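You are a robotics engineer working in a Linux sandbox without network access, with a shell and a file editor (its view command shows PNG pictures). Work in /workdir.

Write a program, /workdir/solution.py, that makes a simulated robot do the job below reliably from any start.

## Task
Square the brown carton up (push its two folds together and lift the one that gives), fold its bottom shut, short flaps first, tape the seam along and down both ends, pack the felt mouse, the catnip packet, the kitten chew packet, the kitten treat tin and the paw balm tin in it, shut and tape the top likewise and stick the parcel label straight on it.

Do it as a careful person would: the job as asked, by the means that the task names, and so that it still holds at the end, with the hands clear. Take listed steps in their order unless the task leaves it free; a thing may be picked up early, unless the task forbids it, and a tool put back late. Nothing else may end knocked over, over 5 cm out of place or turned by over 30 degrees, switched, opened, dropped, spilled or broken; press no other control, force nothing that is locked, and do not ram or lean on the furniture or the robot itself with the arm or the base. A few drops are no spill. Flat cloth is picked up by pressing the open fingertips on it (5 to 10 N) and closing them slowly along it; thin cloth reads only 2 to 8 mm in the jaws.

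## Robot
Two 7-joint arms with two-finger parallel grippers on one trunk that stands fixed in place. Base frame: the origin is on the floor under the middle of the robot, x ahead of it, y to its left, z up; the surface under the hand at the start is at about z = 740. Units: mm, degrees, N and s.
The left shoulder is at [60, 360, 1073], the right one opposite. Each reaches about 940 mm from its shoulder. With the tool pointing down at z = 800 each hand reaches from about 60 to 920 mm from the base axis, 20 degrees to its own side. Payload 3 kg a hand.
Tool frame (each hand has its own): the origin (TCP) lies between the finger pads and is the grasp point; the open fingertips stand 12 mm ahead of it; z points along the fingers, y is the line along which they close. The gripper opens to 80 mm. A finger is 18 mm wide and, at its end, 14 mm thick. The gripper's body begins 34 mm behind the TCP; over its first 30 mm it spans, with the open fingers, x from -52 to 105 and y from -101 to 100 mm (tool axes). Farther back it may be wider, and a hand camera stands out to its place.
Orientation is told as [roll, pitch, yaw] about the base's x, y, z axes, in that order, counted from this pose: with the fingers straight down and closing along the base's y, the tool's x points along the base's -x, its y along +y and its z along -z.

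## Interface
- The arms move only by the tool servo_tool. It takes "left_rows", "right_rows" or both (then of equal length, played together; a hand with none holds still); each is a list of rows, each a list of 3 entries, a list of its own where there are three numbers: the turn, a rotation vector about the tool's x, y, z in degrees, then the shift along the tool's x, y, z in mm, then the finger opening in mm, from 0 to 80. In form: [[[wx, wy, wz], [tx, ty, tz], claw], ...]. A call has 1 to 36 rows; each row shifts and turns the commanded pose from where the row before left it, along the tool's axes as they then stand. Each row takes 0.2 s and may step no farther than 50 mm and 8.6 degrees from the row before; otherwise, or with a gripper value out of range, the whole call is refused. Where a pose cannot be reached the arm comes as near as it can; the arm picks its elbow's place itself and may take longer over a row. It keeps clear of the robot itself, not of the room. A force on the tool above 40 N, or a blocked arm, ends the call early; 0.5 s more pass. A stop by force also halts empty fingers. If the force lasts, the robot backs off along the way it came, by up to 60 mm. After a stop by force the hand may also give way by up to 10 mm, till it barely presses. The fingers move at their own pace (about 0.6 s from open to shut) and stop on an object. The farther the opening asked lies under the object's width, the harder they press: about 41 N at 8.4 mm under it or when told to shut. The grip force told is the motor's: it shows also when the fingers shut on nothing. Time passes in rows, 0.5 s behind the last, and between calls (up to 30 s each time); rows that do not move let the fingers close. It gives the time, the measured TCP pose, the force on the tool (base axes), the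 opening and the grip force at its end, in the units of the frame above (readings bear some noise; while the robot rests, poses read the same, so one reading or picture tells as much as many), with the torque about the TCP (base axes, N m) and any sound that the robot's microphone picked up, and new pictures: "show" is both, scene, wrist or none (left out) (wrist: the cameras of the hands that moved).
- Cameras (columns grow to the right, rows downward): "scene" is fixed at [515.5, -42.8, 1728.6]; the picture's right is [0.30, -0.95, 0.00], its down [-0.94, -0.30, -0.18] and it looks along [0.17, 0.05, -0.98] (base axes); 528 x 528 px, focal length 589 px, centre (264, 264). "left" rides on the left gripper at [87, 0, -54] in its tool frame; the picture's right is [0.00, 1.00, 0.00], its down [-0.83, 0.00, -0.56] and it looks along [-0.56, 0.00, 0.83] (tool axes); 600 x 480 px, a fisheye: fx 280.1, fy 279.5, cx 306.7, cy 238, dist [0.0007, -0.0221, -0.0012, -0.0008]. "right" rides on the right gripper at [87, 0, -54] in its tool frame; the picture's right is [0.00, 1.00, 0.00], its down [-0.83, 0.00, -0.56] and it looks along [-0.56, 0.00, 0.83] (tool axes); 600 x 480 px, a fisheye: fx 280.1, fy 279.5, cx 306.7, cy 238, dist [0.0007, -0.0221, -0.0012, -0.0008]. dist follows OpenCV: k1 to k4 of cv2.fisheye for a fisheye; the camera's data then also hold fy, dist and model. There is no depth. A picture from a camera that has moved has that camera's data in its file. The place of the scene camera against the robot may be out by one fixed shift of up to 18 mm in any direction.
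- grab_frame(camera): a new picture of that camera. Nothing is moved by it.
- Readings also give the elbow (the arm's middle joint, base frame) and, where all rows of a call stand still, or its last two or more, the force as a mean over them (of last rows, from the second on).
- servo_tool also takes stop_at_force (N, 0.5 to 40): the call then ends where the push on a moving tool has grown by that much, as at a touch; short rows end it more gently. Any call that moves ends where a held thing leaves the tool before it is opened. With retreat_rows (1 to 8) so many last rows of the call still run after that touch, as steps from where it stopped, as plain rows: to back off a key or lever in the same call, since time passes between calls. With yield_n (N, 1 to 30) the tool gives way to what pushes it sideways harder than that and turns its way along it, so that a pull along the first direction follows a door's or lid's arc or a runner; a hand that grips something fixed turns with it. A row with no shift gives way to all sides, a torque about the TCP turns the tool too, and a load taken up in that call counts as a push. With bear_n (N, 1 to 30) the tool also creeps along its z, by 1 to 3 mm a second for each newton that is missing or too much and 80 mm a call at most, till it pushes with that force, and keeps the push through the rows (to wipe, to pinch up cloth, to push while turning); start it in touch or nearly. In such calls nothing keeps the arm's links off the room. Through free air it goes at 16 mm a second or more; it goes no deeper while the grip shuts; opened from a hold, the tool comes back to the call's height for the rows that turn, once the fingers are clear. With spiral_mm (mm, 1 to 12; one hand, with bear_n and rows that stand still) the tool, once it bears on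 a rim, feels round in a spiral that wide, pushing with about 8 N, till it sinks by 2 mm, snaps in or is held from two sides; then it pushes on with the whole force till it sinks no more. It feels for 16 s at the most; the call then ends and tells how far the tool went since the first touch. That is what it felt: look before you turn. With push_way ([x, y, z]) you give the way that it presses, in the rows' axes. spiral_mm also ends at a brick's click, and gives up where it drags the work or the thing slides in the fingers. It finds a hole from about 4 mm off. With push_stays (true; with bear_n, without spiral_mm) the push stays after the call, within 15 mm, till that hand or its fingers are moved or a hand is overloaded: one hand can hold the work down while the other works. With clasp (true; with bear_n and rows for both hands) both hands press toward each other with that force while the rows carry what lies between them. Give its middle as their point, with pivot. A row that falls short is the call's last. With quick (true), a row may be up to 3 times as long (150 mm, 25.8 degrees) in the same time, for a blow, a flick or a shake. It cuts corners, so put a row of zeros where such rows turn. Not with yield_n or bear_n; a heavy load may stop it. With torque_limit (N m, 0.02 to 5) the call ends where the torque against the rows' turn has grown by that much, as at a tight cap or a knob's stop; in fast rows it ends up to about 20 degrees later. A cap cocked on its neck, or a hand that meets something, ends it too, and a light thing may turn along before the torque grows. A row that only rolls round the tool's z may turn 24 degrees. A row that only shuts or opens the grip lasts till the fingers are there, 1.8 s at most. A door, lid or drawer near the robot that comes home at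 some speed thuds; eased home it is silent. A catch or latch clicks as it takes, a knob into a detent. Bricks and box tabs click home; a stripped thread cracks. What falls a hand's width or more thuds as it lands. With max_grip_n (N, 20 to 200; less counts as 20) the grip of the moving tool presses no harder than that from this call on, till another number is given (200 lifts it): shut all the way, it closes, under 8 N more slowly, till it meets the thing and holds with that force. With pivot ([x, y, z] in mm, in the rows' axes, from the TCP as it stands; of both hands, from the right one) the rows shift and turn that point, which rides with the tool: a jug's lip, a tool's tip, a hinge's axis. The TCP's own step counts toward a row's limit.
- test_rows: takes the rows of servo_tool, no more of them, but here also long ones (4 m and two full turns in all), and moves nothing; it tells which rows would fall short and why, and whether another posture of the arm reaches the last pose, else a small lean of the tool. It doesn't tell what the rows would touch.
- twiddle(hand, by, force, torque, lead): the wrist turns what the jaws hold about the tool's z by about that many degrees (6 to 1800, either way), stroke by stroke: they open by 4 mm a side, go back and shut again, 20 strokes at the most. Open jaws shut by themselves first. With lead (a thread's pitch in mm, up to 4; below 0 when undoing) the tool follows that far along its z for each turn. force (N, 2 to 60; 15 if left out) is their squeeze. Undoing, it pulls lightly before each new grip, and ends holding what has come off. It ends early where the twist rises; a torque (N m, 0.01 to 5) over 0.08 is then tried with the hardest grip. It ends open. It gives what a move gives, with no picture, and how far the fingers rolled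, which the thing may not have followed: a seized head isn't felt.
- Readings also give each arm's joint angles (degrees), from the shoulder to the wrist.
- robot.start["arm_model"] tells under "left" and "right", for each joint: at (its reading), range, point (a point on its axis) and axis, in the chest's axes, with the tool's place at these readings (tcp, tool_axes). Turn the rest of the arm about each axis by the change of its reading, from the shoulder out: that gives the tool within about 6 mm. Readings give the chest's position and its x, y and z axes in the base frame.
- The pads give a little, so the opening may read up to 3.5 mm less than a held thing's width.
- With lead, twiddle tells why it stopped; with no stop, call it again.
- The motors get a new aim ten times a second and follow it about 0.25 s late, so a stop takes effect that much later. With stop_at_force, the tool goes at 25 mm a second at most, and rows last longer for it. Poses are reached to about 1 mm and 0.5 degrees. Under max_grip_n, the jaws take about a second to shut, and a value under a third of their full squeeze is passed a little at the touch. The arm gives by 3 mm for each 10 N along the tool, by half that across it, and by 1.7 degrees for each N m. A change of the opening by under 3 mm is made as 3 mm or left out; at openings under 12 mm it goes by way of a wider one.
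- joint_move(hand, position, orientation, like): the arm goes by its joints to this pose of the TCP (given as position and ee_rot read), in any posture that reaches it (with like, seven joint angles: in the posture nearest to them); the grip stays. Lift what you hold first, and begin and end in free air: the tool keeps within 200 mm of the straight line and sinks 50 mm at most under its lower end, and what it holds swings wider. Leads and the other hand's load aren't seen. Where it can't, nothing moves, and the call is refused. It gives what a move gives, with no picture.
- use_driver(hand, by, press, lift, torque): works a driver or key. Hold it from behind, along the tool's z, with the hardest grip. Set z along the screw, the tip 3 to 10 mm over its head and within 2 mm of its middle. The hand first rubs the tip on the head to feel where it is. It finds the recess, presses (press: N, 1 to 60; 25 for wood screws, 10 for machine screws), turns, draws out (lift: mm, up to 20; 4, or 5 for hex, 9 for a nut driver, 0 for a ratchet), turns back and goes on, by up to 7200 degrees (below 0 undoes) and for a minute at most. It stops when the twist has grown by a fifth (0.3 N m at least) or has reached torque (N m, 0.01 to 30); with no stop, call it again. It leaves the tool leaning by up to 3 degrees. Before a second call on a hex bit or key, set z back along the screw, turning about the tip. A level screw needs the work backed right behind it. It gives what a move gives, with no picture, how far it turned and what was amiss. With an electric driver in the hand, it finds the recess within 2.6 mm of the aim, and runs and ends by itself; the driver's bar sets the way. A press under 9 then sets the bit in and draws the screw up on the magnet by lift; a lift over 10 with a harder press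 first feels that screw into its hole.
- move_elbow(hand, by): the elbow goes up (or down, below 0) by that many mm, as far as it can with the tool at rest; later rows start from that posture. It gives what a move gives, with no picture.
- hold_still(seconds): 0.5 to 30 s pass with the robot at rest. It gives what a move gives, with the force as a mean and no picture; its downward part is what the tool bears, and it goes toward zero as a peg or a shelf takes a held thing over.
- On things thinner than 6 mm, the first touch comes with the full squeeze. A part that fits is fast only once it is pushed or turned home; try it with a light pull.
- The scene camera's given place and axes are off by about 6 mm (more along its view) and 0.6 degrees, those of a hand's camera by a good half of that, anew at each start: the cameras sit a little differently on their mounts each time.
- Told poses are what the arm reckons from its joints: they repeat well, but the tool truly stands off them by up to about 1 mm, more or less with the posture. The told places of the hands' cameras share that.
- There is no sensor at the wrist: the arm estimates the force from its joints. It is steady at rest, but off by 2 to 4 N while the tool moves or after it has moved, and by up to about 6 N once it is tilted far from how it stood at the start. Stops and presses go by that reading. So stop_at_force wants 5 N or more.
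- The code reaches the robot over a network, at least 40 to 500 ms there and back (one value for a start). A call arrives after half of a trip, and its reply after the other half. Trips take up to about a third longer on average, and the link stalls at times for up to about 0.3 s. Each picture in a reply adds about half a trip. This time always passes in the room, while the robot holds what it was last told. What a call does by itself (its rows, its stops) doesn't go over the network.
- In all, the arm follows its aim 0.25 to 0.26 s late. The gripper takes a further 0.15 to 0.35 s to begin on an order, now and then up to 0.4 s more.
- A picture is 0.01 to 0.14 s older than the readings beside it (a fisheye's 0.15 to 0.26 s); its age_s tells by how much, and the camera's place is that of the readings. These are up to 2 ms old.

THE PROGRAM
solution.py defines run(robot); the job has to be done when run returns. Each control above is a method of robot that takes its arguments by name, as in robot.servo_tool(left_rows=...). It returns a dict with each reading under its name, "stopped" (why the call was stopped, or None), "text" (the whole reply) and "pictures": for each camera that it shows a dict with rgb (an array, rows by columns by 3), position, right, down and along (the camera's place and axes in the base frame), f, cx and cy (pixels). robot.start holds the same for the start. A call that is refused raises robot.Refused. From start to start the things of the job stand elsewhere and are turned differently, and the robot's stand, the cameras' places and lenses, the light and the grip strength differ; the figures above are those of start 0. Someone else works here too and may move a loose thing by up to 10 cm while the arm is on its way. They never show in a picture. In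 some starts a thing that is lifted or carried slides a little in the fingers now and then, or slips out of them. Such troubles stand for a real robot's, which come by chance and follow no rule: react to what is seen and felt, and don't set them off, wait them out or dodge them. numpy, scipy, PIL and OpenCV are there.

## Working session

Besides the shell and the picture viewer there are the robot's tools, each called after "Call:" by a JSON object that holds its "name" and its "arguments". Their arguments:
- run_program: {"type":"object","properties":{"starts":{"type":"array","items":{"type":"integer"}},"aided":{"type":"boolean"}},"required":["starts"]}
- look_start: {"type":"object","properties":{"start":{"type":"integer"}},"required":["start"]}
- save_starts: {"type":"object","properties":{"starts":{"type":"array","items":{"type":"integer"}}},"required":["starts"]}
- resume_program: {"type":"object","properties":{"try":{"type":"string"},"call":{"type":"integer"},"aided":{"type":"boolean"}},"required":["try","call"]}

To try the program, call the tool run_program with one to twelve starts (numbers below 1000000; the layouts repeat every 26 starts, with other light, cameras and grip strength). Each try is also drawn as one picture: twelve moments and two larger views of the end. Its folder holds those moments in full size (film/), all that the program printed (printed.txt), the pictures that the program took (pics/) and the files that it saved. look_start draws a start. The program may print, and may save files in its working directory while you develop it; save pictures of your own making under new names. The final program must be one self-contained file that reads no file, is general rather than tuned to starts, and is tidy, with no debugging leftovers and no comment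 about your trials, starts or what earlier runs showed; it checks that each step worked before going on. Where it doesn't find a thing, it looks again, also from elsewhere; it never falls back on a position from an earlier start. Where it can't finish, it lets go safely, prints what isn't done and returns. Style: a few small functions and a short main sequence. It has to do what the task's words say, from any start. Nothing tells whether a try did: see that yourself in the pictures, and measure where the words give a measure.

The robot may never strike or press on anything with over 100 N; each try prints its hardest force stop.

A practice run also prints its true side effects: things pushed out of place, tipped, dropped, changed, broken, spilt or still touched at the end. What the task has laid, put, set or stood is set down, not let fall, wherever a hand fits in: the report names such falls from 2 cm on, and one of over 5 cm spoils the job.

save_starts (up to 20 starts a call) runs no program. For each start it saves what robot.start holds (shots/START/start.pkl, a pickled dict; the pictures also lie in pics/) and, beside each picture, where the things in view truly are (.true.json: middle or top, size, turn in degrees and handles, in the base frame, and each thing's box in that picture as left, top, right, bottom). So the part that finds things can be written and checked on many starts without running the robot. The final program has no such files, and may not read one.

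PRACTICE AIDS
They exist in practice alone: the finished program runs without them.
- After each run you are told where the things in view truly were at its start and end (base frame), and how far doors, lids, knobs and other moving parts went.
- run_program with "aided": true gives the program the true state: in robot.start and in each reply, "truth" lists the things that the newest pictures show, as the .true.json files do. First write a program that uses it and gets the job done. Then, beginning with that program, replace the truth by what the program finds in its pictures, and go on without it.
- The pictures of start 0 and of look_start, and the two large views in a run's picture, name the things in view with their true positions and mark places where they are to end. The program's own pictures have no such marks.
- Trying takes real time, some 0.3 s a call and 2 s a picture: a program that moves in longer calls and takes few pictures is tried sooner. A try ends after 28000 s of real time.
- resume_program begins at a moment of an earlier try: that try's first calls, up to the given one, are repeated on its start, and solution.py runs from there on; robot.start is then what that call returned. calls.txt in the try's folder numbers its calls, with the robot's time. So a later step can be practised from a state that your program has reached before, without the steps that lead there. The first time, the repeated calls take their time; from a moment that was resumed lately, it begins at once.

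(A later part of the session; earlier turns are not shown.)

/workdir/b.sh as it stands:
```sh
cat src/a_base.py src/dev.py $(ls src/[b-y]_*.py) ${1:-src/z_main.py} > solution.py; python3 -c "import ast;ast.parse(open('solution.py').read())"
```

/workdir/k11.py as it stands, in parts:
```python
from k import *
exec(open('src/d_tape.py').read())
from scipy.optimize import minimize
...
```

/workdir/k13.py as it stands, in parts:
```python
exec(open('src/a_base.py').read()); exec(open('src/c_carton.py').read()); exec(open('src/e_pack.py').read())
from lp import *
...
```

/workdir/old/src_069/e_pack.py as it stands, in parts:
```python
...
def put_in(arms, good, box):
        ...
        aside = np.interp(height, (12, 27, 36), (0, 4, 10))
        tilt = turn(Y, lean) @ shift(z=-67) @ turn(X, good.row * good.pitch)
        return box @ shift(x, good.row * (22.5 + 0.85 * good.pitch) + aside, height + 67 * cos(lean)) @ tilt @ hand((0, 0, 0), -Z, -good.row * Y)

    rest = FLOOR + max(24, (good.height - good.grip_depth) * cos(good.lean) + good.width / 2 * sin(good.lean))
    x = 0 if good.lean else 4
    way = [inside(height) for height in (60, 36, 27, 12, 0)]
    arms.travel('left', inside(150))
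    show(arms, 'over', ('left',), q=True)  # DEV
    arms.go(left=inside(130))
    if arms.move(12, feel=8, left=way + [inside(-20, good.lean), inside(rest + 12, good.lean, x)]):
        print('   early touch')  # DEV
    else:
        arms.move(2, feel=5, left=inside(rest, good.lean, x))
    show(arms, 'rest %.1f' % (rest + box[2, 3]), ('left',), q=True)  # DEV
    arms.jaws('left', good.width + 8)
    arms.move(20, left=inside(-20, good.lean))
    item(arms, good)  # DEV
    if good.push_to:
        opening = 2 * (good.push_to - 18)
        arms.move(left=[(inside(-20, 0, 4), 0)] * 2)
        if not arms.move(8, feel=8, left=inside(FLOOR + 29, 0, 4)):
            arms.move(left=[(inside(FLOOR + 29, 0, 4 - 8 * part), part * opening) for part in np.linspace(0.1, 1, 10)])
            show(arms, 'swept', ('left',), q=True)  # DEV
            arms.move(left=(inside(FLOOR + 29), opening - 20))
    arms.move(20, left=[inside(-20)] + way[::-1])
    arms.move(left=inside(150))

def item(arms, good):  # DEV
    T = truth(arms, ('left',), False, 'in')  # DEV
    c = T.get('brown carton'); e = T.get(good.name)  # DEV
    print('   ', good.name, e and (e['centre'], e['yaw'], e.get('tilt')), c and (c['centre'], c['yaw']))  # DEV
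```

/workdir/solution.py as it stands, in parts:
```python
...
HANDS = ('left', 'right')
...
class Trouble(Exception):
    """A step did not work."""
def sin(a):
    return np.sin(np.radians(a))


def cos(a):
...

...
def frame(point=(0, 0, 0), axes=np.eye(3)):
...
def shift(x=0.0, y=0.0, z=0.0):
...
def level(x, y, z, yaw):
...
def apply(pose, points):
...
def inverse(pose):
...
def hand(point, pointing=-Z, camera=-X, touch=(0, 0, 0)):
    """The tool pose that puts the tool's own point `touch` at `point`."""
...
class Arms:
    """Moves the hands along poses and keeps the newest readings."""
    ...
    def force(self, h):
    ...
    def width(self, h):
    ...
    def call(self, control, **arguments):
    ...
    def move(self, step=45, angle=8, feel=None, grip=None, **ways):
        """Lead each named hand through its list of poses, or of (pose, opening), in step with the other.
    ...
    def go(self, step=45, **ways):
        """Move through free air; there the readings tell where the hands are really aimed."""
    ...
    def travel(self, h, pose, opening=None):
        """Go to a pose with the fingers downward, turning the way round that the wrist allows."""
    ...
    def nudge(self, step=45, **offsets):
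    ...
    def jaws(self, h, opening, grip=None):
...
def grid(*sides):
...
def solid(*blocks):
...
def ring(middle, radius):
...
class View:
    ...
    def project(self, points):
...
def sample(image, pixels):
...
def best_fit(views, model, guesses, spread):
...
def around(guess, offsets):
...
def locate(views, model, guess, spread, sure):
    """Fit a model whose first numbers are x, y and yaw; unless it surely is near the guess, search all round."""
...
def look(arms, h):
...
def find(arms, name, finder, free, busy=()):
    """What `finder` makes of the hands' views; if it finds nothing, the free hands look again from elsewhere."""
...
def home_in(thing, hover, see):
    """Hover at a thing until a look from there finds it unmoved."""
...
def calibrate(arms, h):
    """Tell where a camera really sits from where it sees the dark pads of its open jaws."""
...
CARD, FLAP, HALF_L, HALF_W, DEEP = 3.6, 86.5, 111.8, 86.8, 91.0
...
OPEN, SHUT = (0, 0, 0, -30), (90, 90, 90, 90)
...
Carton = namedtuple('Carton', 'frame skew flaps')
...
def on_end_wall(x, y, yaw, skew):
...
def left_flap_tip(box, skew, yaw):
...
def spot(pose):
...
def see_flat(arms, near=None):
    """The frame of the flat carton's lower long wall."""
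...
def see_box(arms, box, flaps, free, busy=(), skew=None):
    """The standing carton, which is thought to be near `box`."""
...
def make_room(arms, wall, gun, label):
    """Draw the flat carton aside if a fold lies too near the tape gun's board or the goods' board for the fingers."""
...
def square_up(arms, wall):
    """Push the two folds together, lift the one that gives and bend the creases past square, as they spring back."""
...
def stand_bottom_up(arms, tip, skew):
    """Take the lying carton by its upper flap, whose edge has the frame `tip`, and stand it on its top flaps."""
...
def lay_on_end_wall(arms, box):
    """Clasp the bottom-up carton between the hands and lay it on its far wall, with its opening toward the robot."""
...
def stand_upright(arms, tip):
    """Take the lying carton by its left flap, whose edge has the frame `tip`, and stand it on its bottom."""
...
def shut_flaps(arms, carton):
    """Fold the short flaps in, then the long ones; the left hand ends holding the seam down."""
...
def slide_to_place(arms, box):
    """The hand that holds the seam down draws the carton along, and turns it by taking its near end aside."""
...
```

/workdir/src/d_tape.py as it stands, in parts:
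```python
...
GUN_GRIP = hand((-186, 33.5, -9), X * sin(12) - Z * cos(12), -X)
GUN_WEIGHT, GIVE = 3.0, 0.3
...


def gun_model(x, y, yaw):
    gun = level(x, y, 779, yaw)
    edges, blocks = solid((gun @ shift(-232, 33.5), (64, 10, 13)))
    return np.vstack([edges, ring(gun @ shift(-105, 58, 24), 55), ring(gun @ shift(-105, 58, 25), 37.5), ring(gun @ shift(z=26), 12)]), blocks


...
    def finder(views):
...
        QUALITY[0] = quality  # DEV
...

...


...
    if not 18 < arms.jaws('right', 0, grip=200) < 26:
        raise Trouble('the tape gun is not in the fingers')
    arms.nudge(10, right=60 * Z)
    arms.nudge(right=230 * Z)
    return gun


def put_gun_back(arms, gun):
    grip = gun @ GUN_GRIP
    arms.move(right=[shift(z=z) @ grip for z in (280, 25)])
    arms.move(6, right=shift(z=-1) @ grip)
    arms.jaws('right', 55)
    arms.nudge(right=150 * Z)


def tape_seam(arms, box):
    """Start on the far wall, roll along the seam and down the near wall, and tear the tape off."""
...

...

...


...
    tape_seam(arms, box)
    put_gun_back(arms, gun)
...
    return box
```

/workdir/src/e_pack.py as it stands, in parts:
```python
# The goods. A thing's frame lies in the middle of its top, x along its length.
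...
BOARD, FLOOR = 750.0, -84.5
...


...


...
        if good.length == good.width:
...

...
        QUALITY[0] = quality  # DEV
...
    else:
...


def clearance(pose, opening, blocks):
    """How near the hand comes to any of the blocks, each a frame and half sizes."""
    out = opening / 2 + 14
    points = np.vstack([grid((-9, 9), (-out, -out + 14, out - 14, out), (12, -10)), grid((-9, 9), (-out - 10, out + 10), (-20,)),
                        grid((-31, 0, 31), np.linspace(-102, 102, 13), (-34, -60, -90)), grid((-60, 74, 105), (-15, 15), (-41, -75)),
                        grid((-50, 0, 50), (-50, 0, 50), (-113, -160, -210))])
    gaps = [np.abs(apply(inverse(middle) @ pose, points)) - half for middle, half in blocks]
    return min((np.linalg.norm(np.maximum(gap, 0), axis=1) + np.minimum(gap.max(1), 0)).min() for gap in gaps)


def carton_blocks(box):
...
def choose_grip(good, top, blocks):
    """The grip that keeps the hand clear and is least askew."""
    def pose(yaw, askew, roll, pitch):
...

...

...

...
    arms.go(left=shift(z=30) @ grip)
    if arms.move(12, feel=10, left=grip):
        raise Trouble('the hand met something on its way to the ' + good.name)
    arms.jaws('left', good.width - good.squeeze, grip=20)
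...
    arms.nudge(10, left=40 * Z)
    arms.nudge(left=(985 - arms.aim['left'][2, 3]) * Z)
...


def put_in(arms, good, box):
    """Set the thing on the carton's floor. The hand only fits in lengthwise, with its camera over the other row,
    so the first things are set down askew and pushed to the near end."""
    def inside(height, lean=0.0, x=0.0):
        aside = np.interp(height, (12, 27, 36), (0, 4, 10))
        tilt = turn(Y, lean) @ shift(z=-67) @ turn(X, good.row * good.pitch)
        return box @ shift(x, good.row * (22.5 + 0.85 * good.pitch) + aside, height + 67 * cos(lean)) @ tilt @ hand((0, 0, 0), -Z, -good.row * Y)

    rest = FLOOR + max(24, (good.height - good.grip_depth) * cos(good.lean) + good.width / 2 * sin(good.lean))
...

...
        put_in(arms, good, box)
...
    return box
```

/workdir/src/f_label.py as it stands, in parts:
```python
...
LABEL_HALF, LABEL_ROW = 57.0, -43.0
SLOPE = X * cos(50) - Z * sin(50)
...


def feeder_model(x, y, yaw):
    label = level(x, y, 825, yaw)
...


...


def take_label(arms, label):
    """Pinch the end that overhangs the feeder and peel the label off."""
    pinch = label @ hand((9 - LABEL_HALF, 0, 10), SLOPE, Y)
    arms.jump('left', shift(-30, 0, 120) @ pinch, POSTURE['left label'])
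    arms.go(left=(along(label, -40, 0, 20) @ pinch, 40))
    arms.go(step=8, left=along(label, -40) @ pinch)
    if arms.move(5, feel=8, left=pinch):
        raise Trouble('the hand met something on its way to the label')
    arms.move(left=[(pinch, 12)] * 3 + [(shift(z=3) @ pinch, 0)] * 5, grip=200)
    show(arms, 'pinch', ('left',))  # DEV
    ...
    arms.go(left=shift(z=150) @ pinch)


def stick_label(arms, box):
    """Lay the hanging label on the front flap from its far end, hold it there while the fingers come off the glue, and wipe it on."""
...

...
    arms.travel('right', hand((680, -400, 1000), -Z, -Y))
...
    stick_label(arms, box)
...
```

```bash
cd /workdir && python3 - <<'EOF'
s=open('src/d_tape.py').read()
a=s.index('def take_gun'); b=s.index('def put_gun_back')
s=s[:a].replace("GUN_WEIGHT, GIVE = 3.0, 0.3","GUN_WEIGHT, GIVE = 3.0, 0.3\nBLUE = ((-1.2, 0.56), (-0.42, 1.2))\nOVER_GUN = hand((700, -430, 1000))")+'''def gun_model(x, y, yaw):
    gun = level(x, y, 779, yaw)
    edges, blocks = solid((gun @ shift(-232, 33.5), (64, 10, 13)))
    return np.vstack([edges, ring(gun @ shift(-105, 58, 24), 55), ring(gun @ shift(-105, 58, 25), 37.5), ring(gun @ shift(z=26), 12)]), blocks


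def see_gun(arms):
    def finder(views):
        hubs = [patch for patch in views[0].patches(BLUE, 803) if 55 < patch[4] <= patch[3] < 95]
        guesses = [spot(level(*hub[:2], 0, yaw) @ shift(105, -58)) for hub in hubs[:2] for yaw in range(-60, 61, 10)]
        found, quality = best_fit(views, gun_model, guesses, (5, 7, 4)) if guesses else (None, 0)
        QUALITY[0] = quality  # DEV
        return level(*found[:2], 779, found[2]) if quality > 0.2 else None

    return find(arms, 'tape gun', finder, ('right',))


def take_gun(arms):
    arms.travel('right', OVER_GUN, 55)
    gun = home_in(see_gun(arms), lambda gun: arms.go(right=shift(z=110) @ gun @ GUN_GRIP), lambda _: see_gun(arms))
    arms.go(right=shift(z=50) @ gun @ GUN_GRIP)
    arms.move(15, right=gun @ GUN_GRIP)
    if not 18 < arms.jaws('right', 0, grip=200) < 26:
        raise Trouble('the tape gun is not in the fingers')
    arms.nudge(10, right=60 * Z)
    arms.nudge(right=230 * Z)
    return gun


'''+s[b:].rstrip()+'''


def bare_places(arms, box):
    """Look at both ends of the carton; gives its frame and the parts of the seam that have no tape."""
    def taped(view, points, aside):
        tone = [sample(view.tone, view.project(apply(box, points + y * Y))) for y in (-aside, aside, -55, 55)]
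        yellow = [part[:, 1] - part[:, 2] for part in tone]
        print('    tape', np.minimum(*yellow[:2]) - np.minimum(*yellow[2:]) * 1)  # DEV
        return (np.minimum(*yellow[:2]) - np.minimum(*yellow[2:]) > 0.2).all()

    arms.travel('left', box @ hand((-110, 0, 70), -Z, -X), 80)
    arms.travel('right', box @ hand((110, 0, 70), -Z, X), 80)
    box, bare = see_box(arms, box, SHUT, HANDS).frame, []
    for h, end, name in (('left', -1, 'near'), ('right', 1, 'far')):
        view = look(arms, h)
        if not taped(view, grid(end * np.arange(0, 101, 20), (0,), (CARD / 2,)), 9):
            bare.append('the %s half of the seam' % name)
        if not taped(view, grid((end * (HALF_L + CARD / 2),), (0,), (-12, -22, -32)), 5):
            bare.append('the %s end' % name)
    return box, bare


def tape_shut(arms, box):
    gun = take_gun(arms)
    tape_seam(arms, box)
    put_gun_back(arms, gun)
    box, bare = bare_places(arms, box)
    print('   bare', bare)  # DEV
    return box


'''
open('src/d_tape.py','w').write(s)

s=open('src/e_pack.py').read()
a=s.index('Good = '); b=s.index('def clearance')
s=s[:a]+'''Good = namedtuple('Good', 'name tint length width height grip_along grip_depth squeeze row pitch lean push_to')
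GOODS = (Good('catnip packet', ((-1.2, -0.6), (-0.42, 0.15)), 84, 44, 32, 6, 3, 4, -1, 0, 26, 58),
         Good('paw balm tin', ((-0.25, -2), (0.05, -0.5)), 42, 42, 28, 3, 3, 5, 1, 12, 24, 54),
         Good('felt mouse', ((0.1, 0.33), (0.4, 0.68)), 68, 28, 25, 0, 6, 8, -1, 0, 24, 34),
         Good('kitten chew packet', ((0.2, -0.7), (0.6, -0.1)), 74, 50, 34, 5, 3, 4, 1, 12, 0, 0),
         Good('kitten treat tin', ((0.05, 0.7), (0.35, 1.4)), 50, 50, 42, 3, 3, 5, -1, 8, 0, 0))
BOARD, FLOOR = 750.0, -84.5
OVER_GOODS = hand((760, 250, 990))


def good_block(good, top):
    return top @ shift(z=-good.height / 2), np.array([good.length, good.width, good.height]) / 2


def spot_good(views, good):
    """The frame of a thing that lies beside the carton. The mouse has no edges and is told by its colour alone."""
    def model(x, y, yaw):
        top = level(x, y, BOARD + good.height, yaw)
        if good.length == good.width:
            return np.vstack([ring(top, good.width / 2 + rim) for rim in (-2, 0.5)]), ()
        return solid(good_block(good, top))

    patches = [patch for patch in views[0].patches(good.tint, BOARD + 0.6 * good.height) if patch[3] < 130][:3]
    if 'mouse' in good.name:
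        found = next((patch for patch in patches if 55 < patch[3] < 85 and 20 < patch[4] < 40), None)
    elif patches:
        offsets = grid((-15, 0, 15), (-15, 0, 15), (0, 90)) if good.length > good.width else np.zeros((1, 3))
        found, quality = best_fit(views, model, np.vstack([around(patch[:3], offsets) for patch in patches]), (7, 7, 8))
        QUALITY[0] = quality  # DEV
        found = found if quality > 0.11 else None
    else:
        found = None
    return None if found is None else level(*found[:2], BOARD + good.height, found[2])


'''+s[b:]
a=s.index('def pick(')
s=s[:a]+'''def pick(arms, good, blocks):
    def see(_=None):
        return find(arms, good.name, lambda views: spot_good(views, good), ('left',))

    def hover(top):
        arms.travel('left', shift(z=130) @ choose_grip(good, top, blocks), good.width + 16)

    grip = choose_grip(good, home_in(see(), hover, see), blocks)
    arms.travel('left', shift(z=130) @ grip)
    arms.go(left=shift(z=30) @ grip)
    if arms.move(12, feel=10, left=grip):
        raise Trouble('the hand met something on its way to the ' + good.name)
    arms.jaws('left', good.width - good.squeeze, grip=20)
    print('   grip', arms.width('left'), arms.last['left_grip_force'])  # DEV
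    arms.nudge(10, left=40 * Z)
    arms.nudge(left=(985 - arms.aim['left'][2, 3]) * Z)
    print('   grip', arms.width('left'), arms.last['left_grip_force'])  # DEV


'''+s[s.index('def put_in'):s.index('def item(')].replace("    item(arms, good)  # DEV\n","").replace("    show(arms, 'over', ('left',), q=True)  # DEV\n","")+'''def pack(arms, box, label):
    arms.go(right=hand((640, -480, 1080), -Z, -Y))
    for number, good in enumerate(GOODS):
        arms.travel('left', OVER_GOODS, 80)
        views = [look(arms, 'left')]
        others = [(other, spot_good(views, other)) for other in GOODS[number + 1:]]
        blocks = [good_block(*other) for other in others if other[1] is not None] + list(feeder_model(*spot(label))[1])
        pick(arms, good, blocks + carton_blocks(box))
        put_in(arms, good, box)
        box = see_box(arms, box, OPEN, ('left',)).frame
        packed(arms, box)  # DEV
    return box


'''
open('src/e_pack.py','w').write(s)

s=open('src/f_label.py').read()
a=s.index('def take_label')
s=s[:a].replace("SLOPE = X * cos(50) - Z * sin(50)","SLOPE = X * cos(50) - Z * sin(50)\nOVER_FEEDER = hand((600, 290, 1000))")+'''def feeder_model(x, y, yaw):
    label = level(x, y, 825, yaw)
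    return solid((label, (LABEL_HALF, 38, 0.01)), (label @ shift(32, 0, -39), (53, 60, 36)))


def see_label(arms):
    x, y, yaw = find(arms, 'label', lambda views: locate(views, feeder_model, (600, 290, 0), (20, 20, 5), 0.35), ('left',))
    return level(x, y, 825, yaw)


'''+s[a:].rstrip()+'''


def label_box(arms, box):
    arms.travel('right', hand((680, -400, 1000), -Z, -Y))
    arms.travel('left', OVER_FEEDER)
    take_label(arms, see_label(arms))
    look(arms, 'left'); report(arms, 'peeled', None)  # DEV
    stick_label(arms, box)
    look(arms, 'right'); report(arms, 'labelled', None)  # DEV


'''
open('src/f_label.py','w').write(s)
EOF
cat > src/z_main.py <<'EOF'
def survey(arms):
    """Calibrate the cameras, and find the label, the tape gun and the flat carton."""
    arms.go(**{h: (frame((*arms.aim[h][:2, 3], 1060), arms.aim[h][:3, :3]), 80) for h in HANDS})
    first = {h: calibrate(arms, h) for h in HANDS}
    arms.go(left=OVER_FEEDER, right=OVER_GUN)
    for h in HANDS:
        second = calibrate(arms, h); print('  cal', first[h], second)  # DEV
        arms.camera_offset[h] = max(first[h], second, key=lambda found: found[1])[0]
    label, gun = see_label(arms), see_gun(arms)
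    arms.go(left=hand((680, 130, 1020), -Z, Y), right=hand((680, -200, 1020), -Z, -Y))
    return label, gun, see_flat(arms)


def stage_a(arms):
    label, gun, wall = survey(arms)
    tip, skew = square_up(arms, make_room(arms, wall, gun, label))
    box = shut_flaps(arms, stand_bottom_up(arms, tip, skew))
    box = tape_shut(arms, box)
    box = stand_upright(arms, lay_on_end_wall(arms, box)).frame
    box = pack(arms, box, label)
    box = slide_to_place(arms, shut_flaps(arms, Carton(box, -2, OPEN)))
    box = tape_shut(arms, box)
    label_box(arms, box)


def run(robot):
    arms = Arms(robot)
    try:
        stage_a(arms)
    except Trouble as why:
        fail(arms, why)
EOF
cat > src/dev.py <<'EOF'
import pickle, warnings, sys, traceback, builtins
warnings.simplefilter('ignore')
np.set_printoptions(precision=1, suppress=True, linewidth=200)
COUNT = [0]; SAVED = [0]; QUALITY = [0]; SEEN = {'truth': {}, 'pics': {}, 'poses': {}}
LOG = open('log.txt', 'w')
def print(*a, loud=False):
    builtins.print(*a, file=LOG, flush=True)
    if loud: builtins.print(*a)
def note(a, rep):
    COUNT[0] += 1
    if rep.get('pictures'):
        SEEN['truth'].update({e['name']: e for e in rep.get('truth', [])})
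        for h, p in rep['pictures'].items(): SEEN['pics'][h] = dict(p, rgb=cv2.imencode('.png', p['rgb'])[1]); SEEN['poses'][h] = a.pose(h) if h in HANDS else None
    for l in rep.get('text', '').split('\n'):
        if l.strip() and not l.startswith(('clock', 'left_', 'right_', 'chest', 'stops so far', 'left joints', 'right joints', 'hardest press', 'heard: rip')) and '.png' not in l and 'as much as was asked' not in l: print('   #%d NOTE' % COUNT[0], l[:200])
def show(a, tag='', hs=HANDS, q=False):
    print(tag, '#%d t=%.0f' % (COUNT[0], a.last['clock']), *['%s%s F%s w%.0f%s' % (h[0], a.pose(h)[:3, 3], a.force(h), a.width(h), ' q%s' % np.round(a.last[h + '_joint angles']).astype(int) if q else '') for h in hs])
def tbox(T):
    c = T['brown carton']; yaw = (c['yaw'] + 90) % 180 - 90; F = level(*c['centre'], yaw)
    W = {k.split()[2]: apply(inverse(F), e['centre']) for k, e in T.items() if k.endswith('wall')}
    if 'back' in W: sk = np.degrees(np.arcsin(W['back'][0] / 170))
    elif W: w = next(iter(W.values())); sk = np.degrees(np.arcsin((w[0] - np.sign(w[0]) * 111.8) / 85))
    else: sk = 0
    return np.array([*apply(F, (85 * sin(sk), 85 * cos(sk) + 1.8, 0))[:2], yaw, sk])
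def tflaps(T):
    return ' '.join('%s%d' % (''.join(w[0] for w in k.split()[2:4]), e['now']) for k, e in sorted(T.items()) if k.endswith('flap') and 'now' in e)
def report(a, name, found):
    T = SEEN['truth']; SAVED[0] += 1; err = ''
    if found is not None and np.ndim(found) == 2: found = np.array(spot(found))
    try:
        if name == 'carton': err = '%s %s' % (found[:4] - tbox(T), tflaps(T))
        elif name in ('flat carton', 'squared carton'): c = T['brown carton']; err = found[:3] - (*c['centre'][:2], c['yaw'] + 90)
        elif name == 'lying carton': err = left_flap_tip(on_end_wall(*found), found[3], found[2])[:3, 3] + 43.3 * X - T['brown carton back top flap']['centre']
        elif name == 'tape gun': g = T['blue tape gun']; err = (level(*found[:2], 0, found[2]) @ shift(-141.5, 50.5))[:2, 3] - g['centre'][:2]
        elif name == 'label': err = found[:2] - T['parcel label']['centre'][:2]
        elif name in T: err = found[:2] - T[name]['centre'][:2]
    except Exception: pass
    print('SEE %d #%d t=%.0f %s %s q%.2f err %s' % (SAVED[0], COUNT[0], a.last['clock'], name, found, QUALITY[0], err))
    pickle.dump(dict(SEEN, tag=name, found=found, offset=a.camera_offset, width={h: a.width(h) for h in HANDS}), open('v%03d_%s.pkl' % (SAVED[0], name.split()[-1]), 'wb'))
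    LAST[0] = T; QUALITY[0] = 0
    for k in SEEN: SEEN[k] = {}
LAST = [{}]
def packed(a, box):
    print('   packed', *['%s%s y%d t%d' % (g.name.split()[-2], apply(inverse(box), LAST[0][g.name]['centre']).round(), LAST[0][g.name]['yaw'], LAST[0][g.name].get('tilt', 0)) for g in GOODS if g.name in LAST[0] and LAST[0][g.name]['centre'][1] < 50])
def fail(a, why):
    print('FAILED #%d t=%.0f' % (COUNT[0], a.last['clock']), why, '|', ' < '.join('%s:%d' % (f.name, f.lineno) for f in traceback.extract_tb(why.__traceback__)[:0:-1]), loud=True)
    show(a, 'end', q=True)
    for cam in HANDS + ('scene',): a.call('grab_frame', camera=cam)
    report(a, 'failed', None)
EOF
sh b.sh && python3 -m pyflakes solution.py 2>/dev/null | head; python3 -c "import solution" && wc -l solution.py; rm -f log.txt
```

```text
1073 solution.py
```

Call:
{"name": "run_program", "arguments": {"starts": [104,28,29,30], "aided": true}}

```text
start 104: the program ran to its end; ended at 534 s after 223 calls; force stops 0; side effects: gift mouse is still touched; picture: runs/070_start104/film.png
truly, at the start (base frame, mm): brown carton middle [666.0, -18.0, 742.0], turned -90.0 degrees; felt mouse middle [661.0, 173.0, 762.0], turned 0.0 degrees; brown carton inside top [627.0, -18.0, 828.0], turned -90.0 degrees; catnip packet middle [836.0, 313.0, 766.0], turned -88.0 degrees; kitten chew packet middle [752.0, 315.0, 767.0], turned -93.0 degrees; kitten treat tin middle [836.0, 193.0, 771.0], turned -90.0 degrees; paw balm tin middle [756.0, 215.0, 764.0], turned -90.0 degrees; parcel label middle [583.0, 297.0, 825.0], turned -90.0 degrees; label feeder middle [609.0, 297.0, 787.0], turned -90.0 degrees; goods board middle [700.0, 255.0, 745.0], turned -90.0 degrees; brown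 carton back bottom flap middle [576.0, -188.0, 752.0], turned to 0.0 degrees (shut 90.0, open 0.0); brown carton front bottom flap middle [577.0, -18.0, 742.0], turned to 0.0 degrees (shut 90.0, open 0.0); brown carton left bottom flap middle [581.0, 7.0, 749.0], turned to 0.0 degrees (shut 90.0, open 0.0); brown carton back wall middle [665.0, -188.0, 752.0], turned to 178.0 degrees (shut 90.0, open 0.0); brown carton left wall middle [666.0, 7.0, 749.0], turned to 2.0 degrees (shut 90.0, open 0.0); tea towel middle [450.0, 702.0, 882.0], its own corners [[283.0, 815.0, 880.0], [285.0, 811.0, 882.0], [292.0, 812.0, 883.0], [296.0, 812.0, 886.0]], 27% lying open
truly, at the end (base frame, mm): brown carton middle [552.0, -202.0, 787.0], turned 161.0 degrees; felt mouse middle [658.0, 181.0, 764.0], turned -20.0 degrees; brown carton inside top [580.0, -120.0, 748.0], turned 161.0 degrees; catnip packet middle [493.0, -120.0, 763.0], turned -109.0 degrees; kitten chew packet middle [752.0, 315.0, 767.0], turned -93.0 degrees; kitten treat tin middle [836.0, 193.0, 771.0], turned -90.0 degrees; paw balm tin middle [516.0, -54.0, 761.0], turned 38.0 degrees; parcel label middle [583.0, 297.0, 825.0], turned -90.0 degrees; goods board middle [700.0, 255.0, 745.0], turned -90.0 degrees; label feeder middle [609.0, 297.0, 787.0], turned -90.0 degrees; brown carton back wall middle [602.0, -36.0, 787.0], turned to 92.3 degrees (shut 90.0, open 0.0); brown carton back top flap middle [609.0, -16.0, 871.0], turned to -29.1 degrees (shut 90.0, open 0.0); brown carton back bottom flap middle [588.0, -76.0, 742.0], turned to 90.0 degrees (shut 90.0, open 0.0); brown carton right bottom flap middle [513.0, -95.0, 745.0], turned to 89.8 degrees (shut 90.0, open 0.0); brown carton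 left bottom flap middle [642.0, -142.0, 745.0], turned to 89.8 degrees (shut 90.0, open 0.0); blue tape gun middle [740.0, -449.0, 779.0], turned 17.0 degrees
truly, parts that move: brown carton back bottom flap turns from 90 (shut) to 0 (open) degrees: 0 at the start, -34.8 to 90.2 on the way, 90 at the end; brown carton front bottom flap turns from 90 (shut) to 0 (open) degrees: 0 at the start, -1.5 to 90.3 on the way, 90 at the end; brown carton left bottom flap turns from 90 (shut) to 0 (open) degrees: 0 at the start, 0 to 92 on the way, 89.8 at the end; brown carton back wall turns from 90 (shut) to 0 (open) degrees: 178 at the start, 78.4 to 178 on the way, 92.3 at the end; brown carton left wall turns from 90 (shut) to 0 (open) degrees: 2 at the start, 2 to 101.6 on the way, 87.7 at the end; brown carton back top flap turns from 90 (shut) to 0 (open) degrees: 0 at the start, -34.8 to 0.7 on the way, -29.1 at the end; brown carton right wall turns from 90 (shut) to 0 (open) degrees: 2 at the start, 2 to 101.6 on the way, 87.7 at the end; brown carton right top flap turns from 90 (shut) to 0 (open) degrees: -0 at the start, -0 to -0 on the way, 0 at the end
FAILED #220 t=532 stopped in row 1 (left hand): the held thing left the tool; the commanded pose is now the measured one | move:141 < nudge:159 < pick:930 < pack:973 < stage_a:1062

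start 28: the program ran to its end; ended at 65 s after 23 calls; force stops 1, the hardest at 44 N; side effects: gift mouse is still touched; gift right is still touched; picture: runs/070_start28/film.png
truly, at the start (base frame, mm): brown carton middle [713.0, -43.0, 742.0], turned -108.0 degrees; felt mouse middle [664.0, 127.0, 762.0], turned -1.0 degrees; brown carton inside top [676.0, -31.0, 828.0], turned -108.0 degrees; catnip packet middle [841.0, 265.0, 766.0], turned -89.0 degrees; kitten chew packet middle [757.0, 268.0, 767.0], turned -94.0 degrees; kitten treat tin middle [839.0, 145.0, 771.0], turned -91.0 degrees; paw balm tin middle [760.0, 168.0, 764.0], turned -91.0 degrees; parcel label middle [587.0, 252.0, 825.0], turned -91.0 degrees; brown carton back wall middle [661.0, -205.0, 752.0], turned to 178.0 degrees (shut 90.0, open 0.0); brown carton back bottom flap middle [577.0, -178.0, 752.0], turned to 0.0 degrees (shut 90.0, open 0.0); brown carton right bottom flap middle [573.0, -203.0, 745.0], turned to -0.0 degrees (shut 90.0, open 0.0); brown carton back top flap middle [746.0, -232.0, 752.0], turned to 0.0 degrees (shut 90.0, open 0.0); blue tape gun middle [687.0, -432.0, 779.0], turned 1.0 degrees; label feeder middle [613.0, 251.0, 787.0], turned -91.0 degrees; tape gun board middle [692.0, -431.0, 745.0], turned -91.0 degrees; brown carton front bottom flap middle [629.0, -16.0, 742.0], turned to 0.0 degrees (shut 90.0, open 0.0)
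truly, at the end (base frame, mm): brown carton middle [664.0, -109.0, 742.0], turned -89.0 degrees; felt mouse middle [665.0, 127.0, 759.0], turned 0.0 degrees; catnip packet middle [841.0, 265.0, 766.0], turned -89.0 degrees; kitten chew packet middle [757.0, 268.0, 767.0], turned -94.0 degrees; kitten treat tin middle [839.0, 145.0, 771.0], turned -91.0 degrees; paw balm tin middle [760.0, 168.0, 764.0], turned -91.0 degrees; parcel label middle [587.0, 252.0, 825.0], turned -91.0 degrees; brown carton left wall middle [663.0, 1.0, 829.0], turned to 88.2 degrees (shut 90.0, open 0.0); brown carton right wall middle [665.0, -223.0, 829.0], turned to 88.2 degrees (shut 90.0, open 0.0); brown carton left bottom flap middle [578.0, 0.0, 829.0], turned to 0.0 degrees (shut 90.0, open 0.0); brown carton left top flap middle [748.0, 2.0, 829.0], turned to 0.0 degrees (shut 90.0, open 0.0); brown carton back wall middle [664.0, -114.0, 915.0], turned to 91.8 degrees (shut 90.0, open 0.0); brown carton right bottom flap middle [580.0, -224.0, 828.0], turned to -0.0 degrees (shut 90.0, open 0.0); brown carton right top flap middle [750.0, -222.0, 828.0], turned to -0.0 degrees (shut 90.0, open 0.0); brown carton back bottom flap middle [575.0, -114.0, 915.0], turned to 0.0 degrees (shut 90.0, open 0.0); brown carton back top flap middle [753.0, -113.0, 915.0], turned to 0.1 degrees (shut 90.0, open 0.0)
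truly, parts that move: brown carton back wall turns from 90 (shut) to 0 (open) degrees: 178 at the start, 78.5 to 178 on the way, 91.8 at the end; brown carton back bottom flap turns from 90 (shut) to 0 (open) degrees: 0 at the start, 0 to 0 on the way, 0 at the end; brown carton right bottom flap turns from 90 (shut) to 0 (open) degrees: -0 at the start, -0 to -0 on the way, -0 at the end; brown carton back top flap turns from 90 (shut) to 0 (open) degrees: 0 at the start, 0 to 0.1 on the way, 0.1 at the end; brown carton front bottom flap turns from 90 (shut) to 0 (open) degrees: 0 at the start, 0 to 0 on the way, 0 at the end; brown carton left bottom flap turns from 90 (shut) to 0 (open) degrees: 0 at the start, 0 to 0 on the way, 0 at the end; brown carton right top flap turns from 90 (shut) to 0 (open) degrees: -0 at the start, -0 to -0 on the way, -0 at the end; brown carton right wall turns from 90 (shut) to 0 (open) degrees: 2 at the start, 2 to 101.5 on the way, 88.2 at the end
FAILED #20 t=64 stopped in row 6 (left hand): the force on the tool passed its limit at 44 N (the readings are from after the stop); the commanded pose is now the measured one | move:141 < follow:514 < square_up:520 < stage_a:1058

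start 29: the program ran to its end; ended at 41 s after 28 calls; force stops 1, the hardest at 40 N; side effects: gift gun board is still touched; picture: runs/070_start29/film.png
truly, at the start (base frame, mm): brown carton middle [673.0, -16.0, 742.0], turned -83.0 degrees; felt mouse middle [661.0, 173.0, 762.0], turned 0.0 degrees; brown carton inside top [634.0, -21.0, 828.0], turned -83.0 degrees; catnip packet middle [836.0, 313.0, 766.0], turned -88.0 degrees; kitten chew packet middle [752.0, 315.0, 767.0], turned -93.0 degrees; kitten treat tin middle [836.0, 193.0, 771.0], turned -90.0 degrees; paw balm tin middle [756.0, 215.0, 764.0], turned -90.0 degrees; parcel label middle [583.0, 297.0, 825.0], turned -90.0 degrees; label feeder middle [609.0, 297.0, 787.0], turned -90.0 degrees; brown carton back bottom flap middle [606.0, -196.0, 752.0], turned to 0.0 degrees (shut 90.0, open 0.0); brown carton right bottom flap middle [613.0, -220.0, 745.0], turned to -0.0 degrees (shut 90.0, open 0.0); brown carton back wall middle [694.0, -185.0, 752.0], turned to 178.0 degrees (shut 90.0, open 0.0); brown carton front bottom flap middle [585.0, -27.0, 742.0], turned to 0.0 degrees (shut 90.0, open 0.0); blue tape gun middle [669.0, -387.0, 779.0], turned 9.0 degrees; brown carton left bottom flap middle [585.0, -2.0, 749.0], turned to 0.0 degrees (shut 90.0, open 0.0); goods board middle [700.0, 255.0, 745.0], turned -90.0 degrees
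truly, at the end (base frame, mm): brown carton middle [673.0, -15.0, 742.0], turned -83.0 degrees; felt mouse middle [661.0, 173.0, 762.0], turned 0.0 degrees; brown carton inside top [633.0, -20.0, 828.0], turned -83.0 degrees; catnip packet middle [836.0, 313.0, 766.0], turned -88.0 degrees; kitten chew packet middle [752.0, 315.0, 767.0], turned -93.0 degrees; kitten treat tin middle [836.0, 193.0, 771.0], turned -90.0 degrees; paw balm tin middle [756.0, 215.0, 764.0], turned -90.0 degrees; parcel label middle [583.0, 297.0, 825.0], turned -90.0 degrees; tape gun board middle [673.0, -385.0, 745.0], turned -83.0 degrees; brown carton left wall middle [670.0, 10.0, 749.0], turned to 2.0 degrees (shut 90.0, open 0.0); brown carton right wall middle [697.0, -209.0, 745.0], turned to 2.0 degrees (shut 90.0, open 0.0); blue tape gun middle [665.0, -425.0, 779.0], turned -3.0 degrees; brown carton back wall middle [694.0, -183.0, 752.0], turned to 178.0 degrees (shut 90.0, open 0.0); brown carton left top flap middle [754.0, 21.0, 749.0], turned to 0.0 degrees (shut 90.0, open 0.0); brown carton left bottom flap middle [585.0, -1.0, 749.0], turned to 0.0 degrees (shut 90.0, open 0.0); brown carton right top flap middle [782.0, -198.0, 745.0], turned to -0.0 degrees (shut 90.0, open 0.0)
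truly, parts that move: brown carton back bottom flap turns from 90 (shut) to 0 (open) degrees: 0 at the start, 0 to 0 on the way, 0 at the end; brown carton right bottom flap turns from 90 (shut) to 0 (open) degrees: -0 at the start, -0 to -0 on the way, -0 at the end; brown carton back wall turns from 90 (shut) to 0 (open) degrees: 178 at the start, 178 to 178 on the way, 178 at the end; brown carton front bottom flap turns from 90 (shut) to 0 (open) degrees: 0 at the start, 0 to 0 on the way, 0 at the end; brown carton left bottom flap turns from 90 (shut) to 0 (open) degrees: 0 at the start, 0 to 0 on the way, 0 at the end; brown carton back top flap turns from 90 (shut) to 0 (open) degrees: 0 at the start, 0 to 0 on the way, 0 at the end; brown carton right wall turns from 90 (shut) to 0 (open) degrees: 2 at the start, 2 to 2 on the way, 2 at the end; brown carton right top flap turns from 90 (shut) to 0 (open) degrees: -0 at the start, -0 to -0 on the way, -0 at the end
FAILED #25 t=40 stopped in row 8 (right hand): the force on the tool passed its limit at 40 N (the readings are from after the stop); the commanded pose is now the measured one | move:141 < square_up:518 < stage_a:1058

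start 30: the program ran to its end; ended at 263 s after 121 calls; force stops 0; side effects: gift back bottom is still touched; gift front bottom is still touched; gift gun is still touched; picture: runs/070_start30/film.png
truly, at the start (base frame, mm): brown carton middle [627.0, -23.0, 742.0], turned -56.0 degrees; felt mouse middle [661.0, 173.0, 762.0], turned 0.0 degrees; brown carton inside top [594.0, -46.0, 828.0], turned -56.0 degrees; catnip packet middle [836.0, 313.0, 766.0], turned -88.0 degrees; kitten chew packet middle [752.0, 315.0, 767.0], turned -93.0 degrees; kitten treat tin middle [836.0, 193.0, 771.0], turned -90.0 degrees; paw balm tin middle [756.0, 215.0, 764.0], turned -90.0 degrees; parcel label middle [583.0, 297.0, 825.0], turned -90.0 degrees; label feeder middle [609.0, 297.0, 787.0], turned -90.0 degrees; brown carton back bottom flap middle [647.0, -214.0, 752.0], turned to 0.0 degrees (shut 90.0, open 0.0); brown carton right bottom flap middle [665.0, -233.0, 745.0], turned to -0.0 degrees (shut 90.0, open 0.0); brown carton back wall middle [721.0, -165.0, 752.0], turned to 178.0 degrees (shut 90.0, open 0.0); brown carton front bottom flap middle [553.0, -73.0, 742.0], turned to 0.0 degrees (shut 90.0, open 0.0); brown carton left bottom flap middle [542.0, -50.0, 749.0], turned to 0.0 degrees (shut 90.0, open 0.0); blue tape gun middle [665.0, -445.0, 779.0], turned 8.0 degrees; goods board middle [700.0, 255.0, 745.0], turned -90.0 degrees
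truly, at the end (base frame, mm): brown carton middle [565.0, -212.0, 871.0], turned -14.0 degrees; felt mouse middle [661.0, 173.0, 762.0], turned 0.0 degrees; brown carton inside top [586.0, -128.0, 911.0], turned -14.0 degrees; catnip packet middle [836.0, 313.0, 766.0], turned -88.0 degrees; kitten chew packet middle [752.0, 315.0, 767.0], turned -93.0 degrees; parcel label middle [583.0, 297.0, 825.0], turned -90.0 degrees; brown carton right bottom flap middle [656.0, -144.0, 913.0], turned to 90.0 degrees (shut 90.0, open 0.0); brown carton back bottom flap middle [603.0, -87.0, 917.0], turned to 90.2 degrees (shut 90.0, open 0.0); brown carton front bottom flap middle [575.0, -170.0, 917.0], turned to 90.2 degrees (shut 90.0, open 0.0); blue tape gun middle [384.0, -68.0, 1031.0], turned -16.0 degrees; brown carton right wall middle [698.0, -156.0, 871.0], turned to 87.7 degrees (shut 90.0, open 0.0); brown carton back wall middle [614.0, -45.0, 871.0], turned to 92.3 degrees (shut 90.0, open 0.0); brown carton left bottom flap middle [522.0, -113.0, 913.0], turned to 90.0 degrees (shut 90.0, open 0.0); brown carton right top flap middle [698.0, -156.0, 787.0], turned to 0.0 degrees (shut 90.0, open 0.0); brown carton left wall middle [481.0, -101.0, 871.0], turned to 87.7 degrees (shut 90.0, open 0.0); brown carton back top flap middle [614.0, -45.0, 783.0], turned to 0.1 degrees (shut 90.0, open 0.0)
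truly, parts that move: brown carton back bottom flap turns from 90 (shut) to 0 (open) degrees: 0 at the start, -35.4 to 90.3 on the way, 90.2 at the end; brown carton right bottom flap turns from 90 (shut) to 0 (open) degrees: -0 at the start, -0 to 91.6 on the way, 90 at the end; brown carton back wall turns from 90 (shut) to 0 (open) degrees: 178 at the start, 77.3 to 178 on the way, 92.3 at the end; brown carton front bottom flap turns from 90 (shut) to 0 (open) degrees: 0 at the start, -1.5 to 90.3 on the way, 90.2 at the end; brown carton left bottom flap turns from 90 (shut) to 0 (open) degrees: 0 at the start, 0 to 91.5 on the way, 90 at the end; brown carton back top flap turns from 90 (shut) to 0 (open) degrees: 0 at the start, -0.1 to 0.9 on the way, 0.1 at the end; brown carton left top flap turns from 90 (shut) to 0 (open) degrees: 0 at the start, 0 to 0 on the way, -0 at the end; brown carton front top flap turns from 90 (shut) to 0 (open) degrees: 0 at the start, 0 to 2.1 on the way, 1.6 at the end
FAILED #118 t=262 the roller does not meet the near wall | tape_seam:809 < tape_shut:839 < stage_a:1060
```

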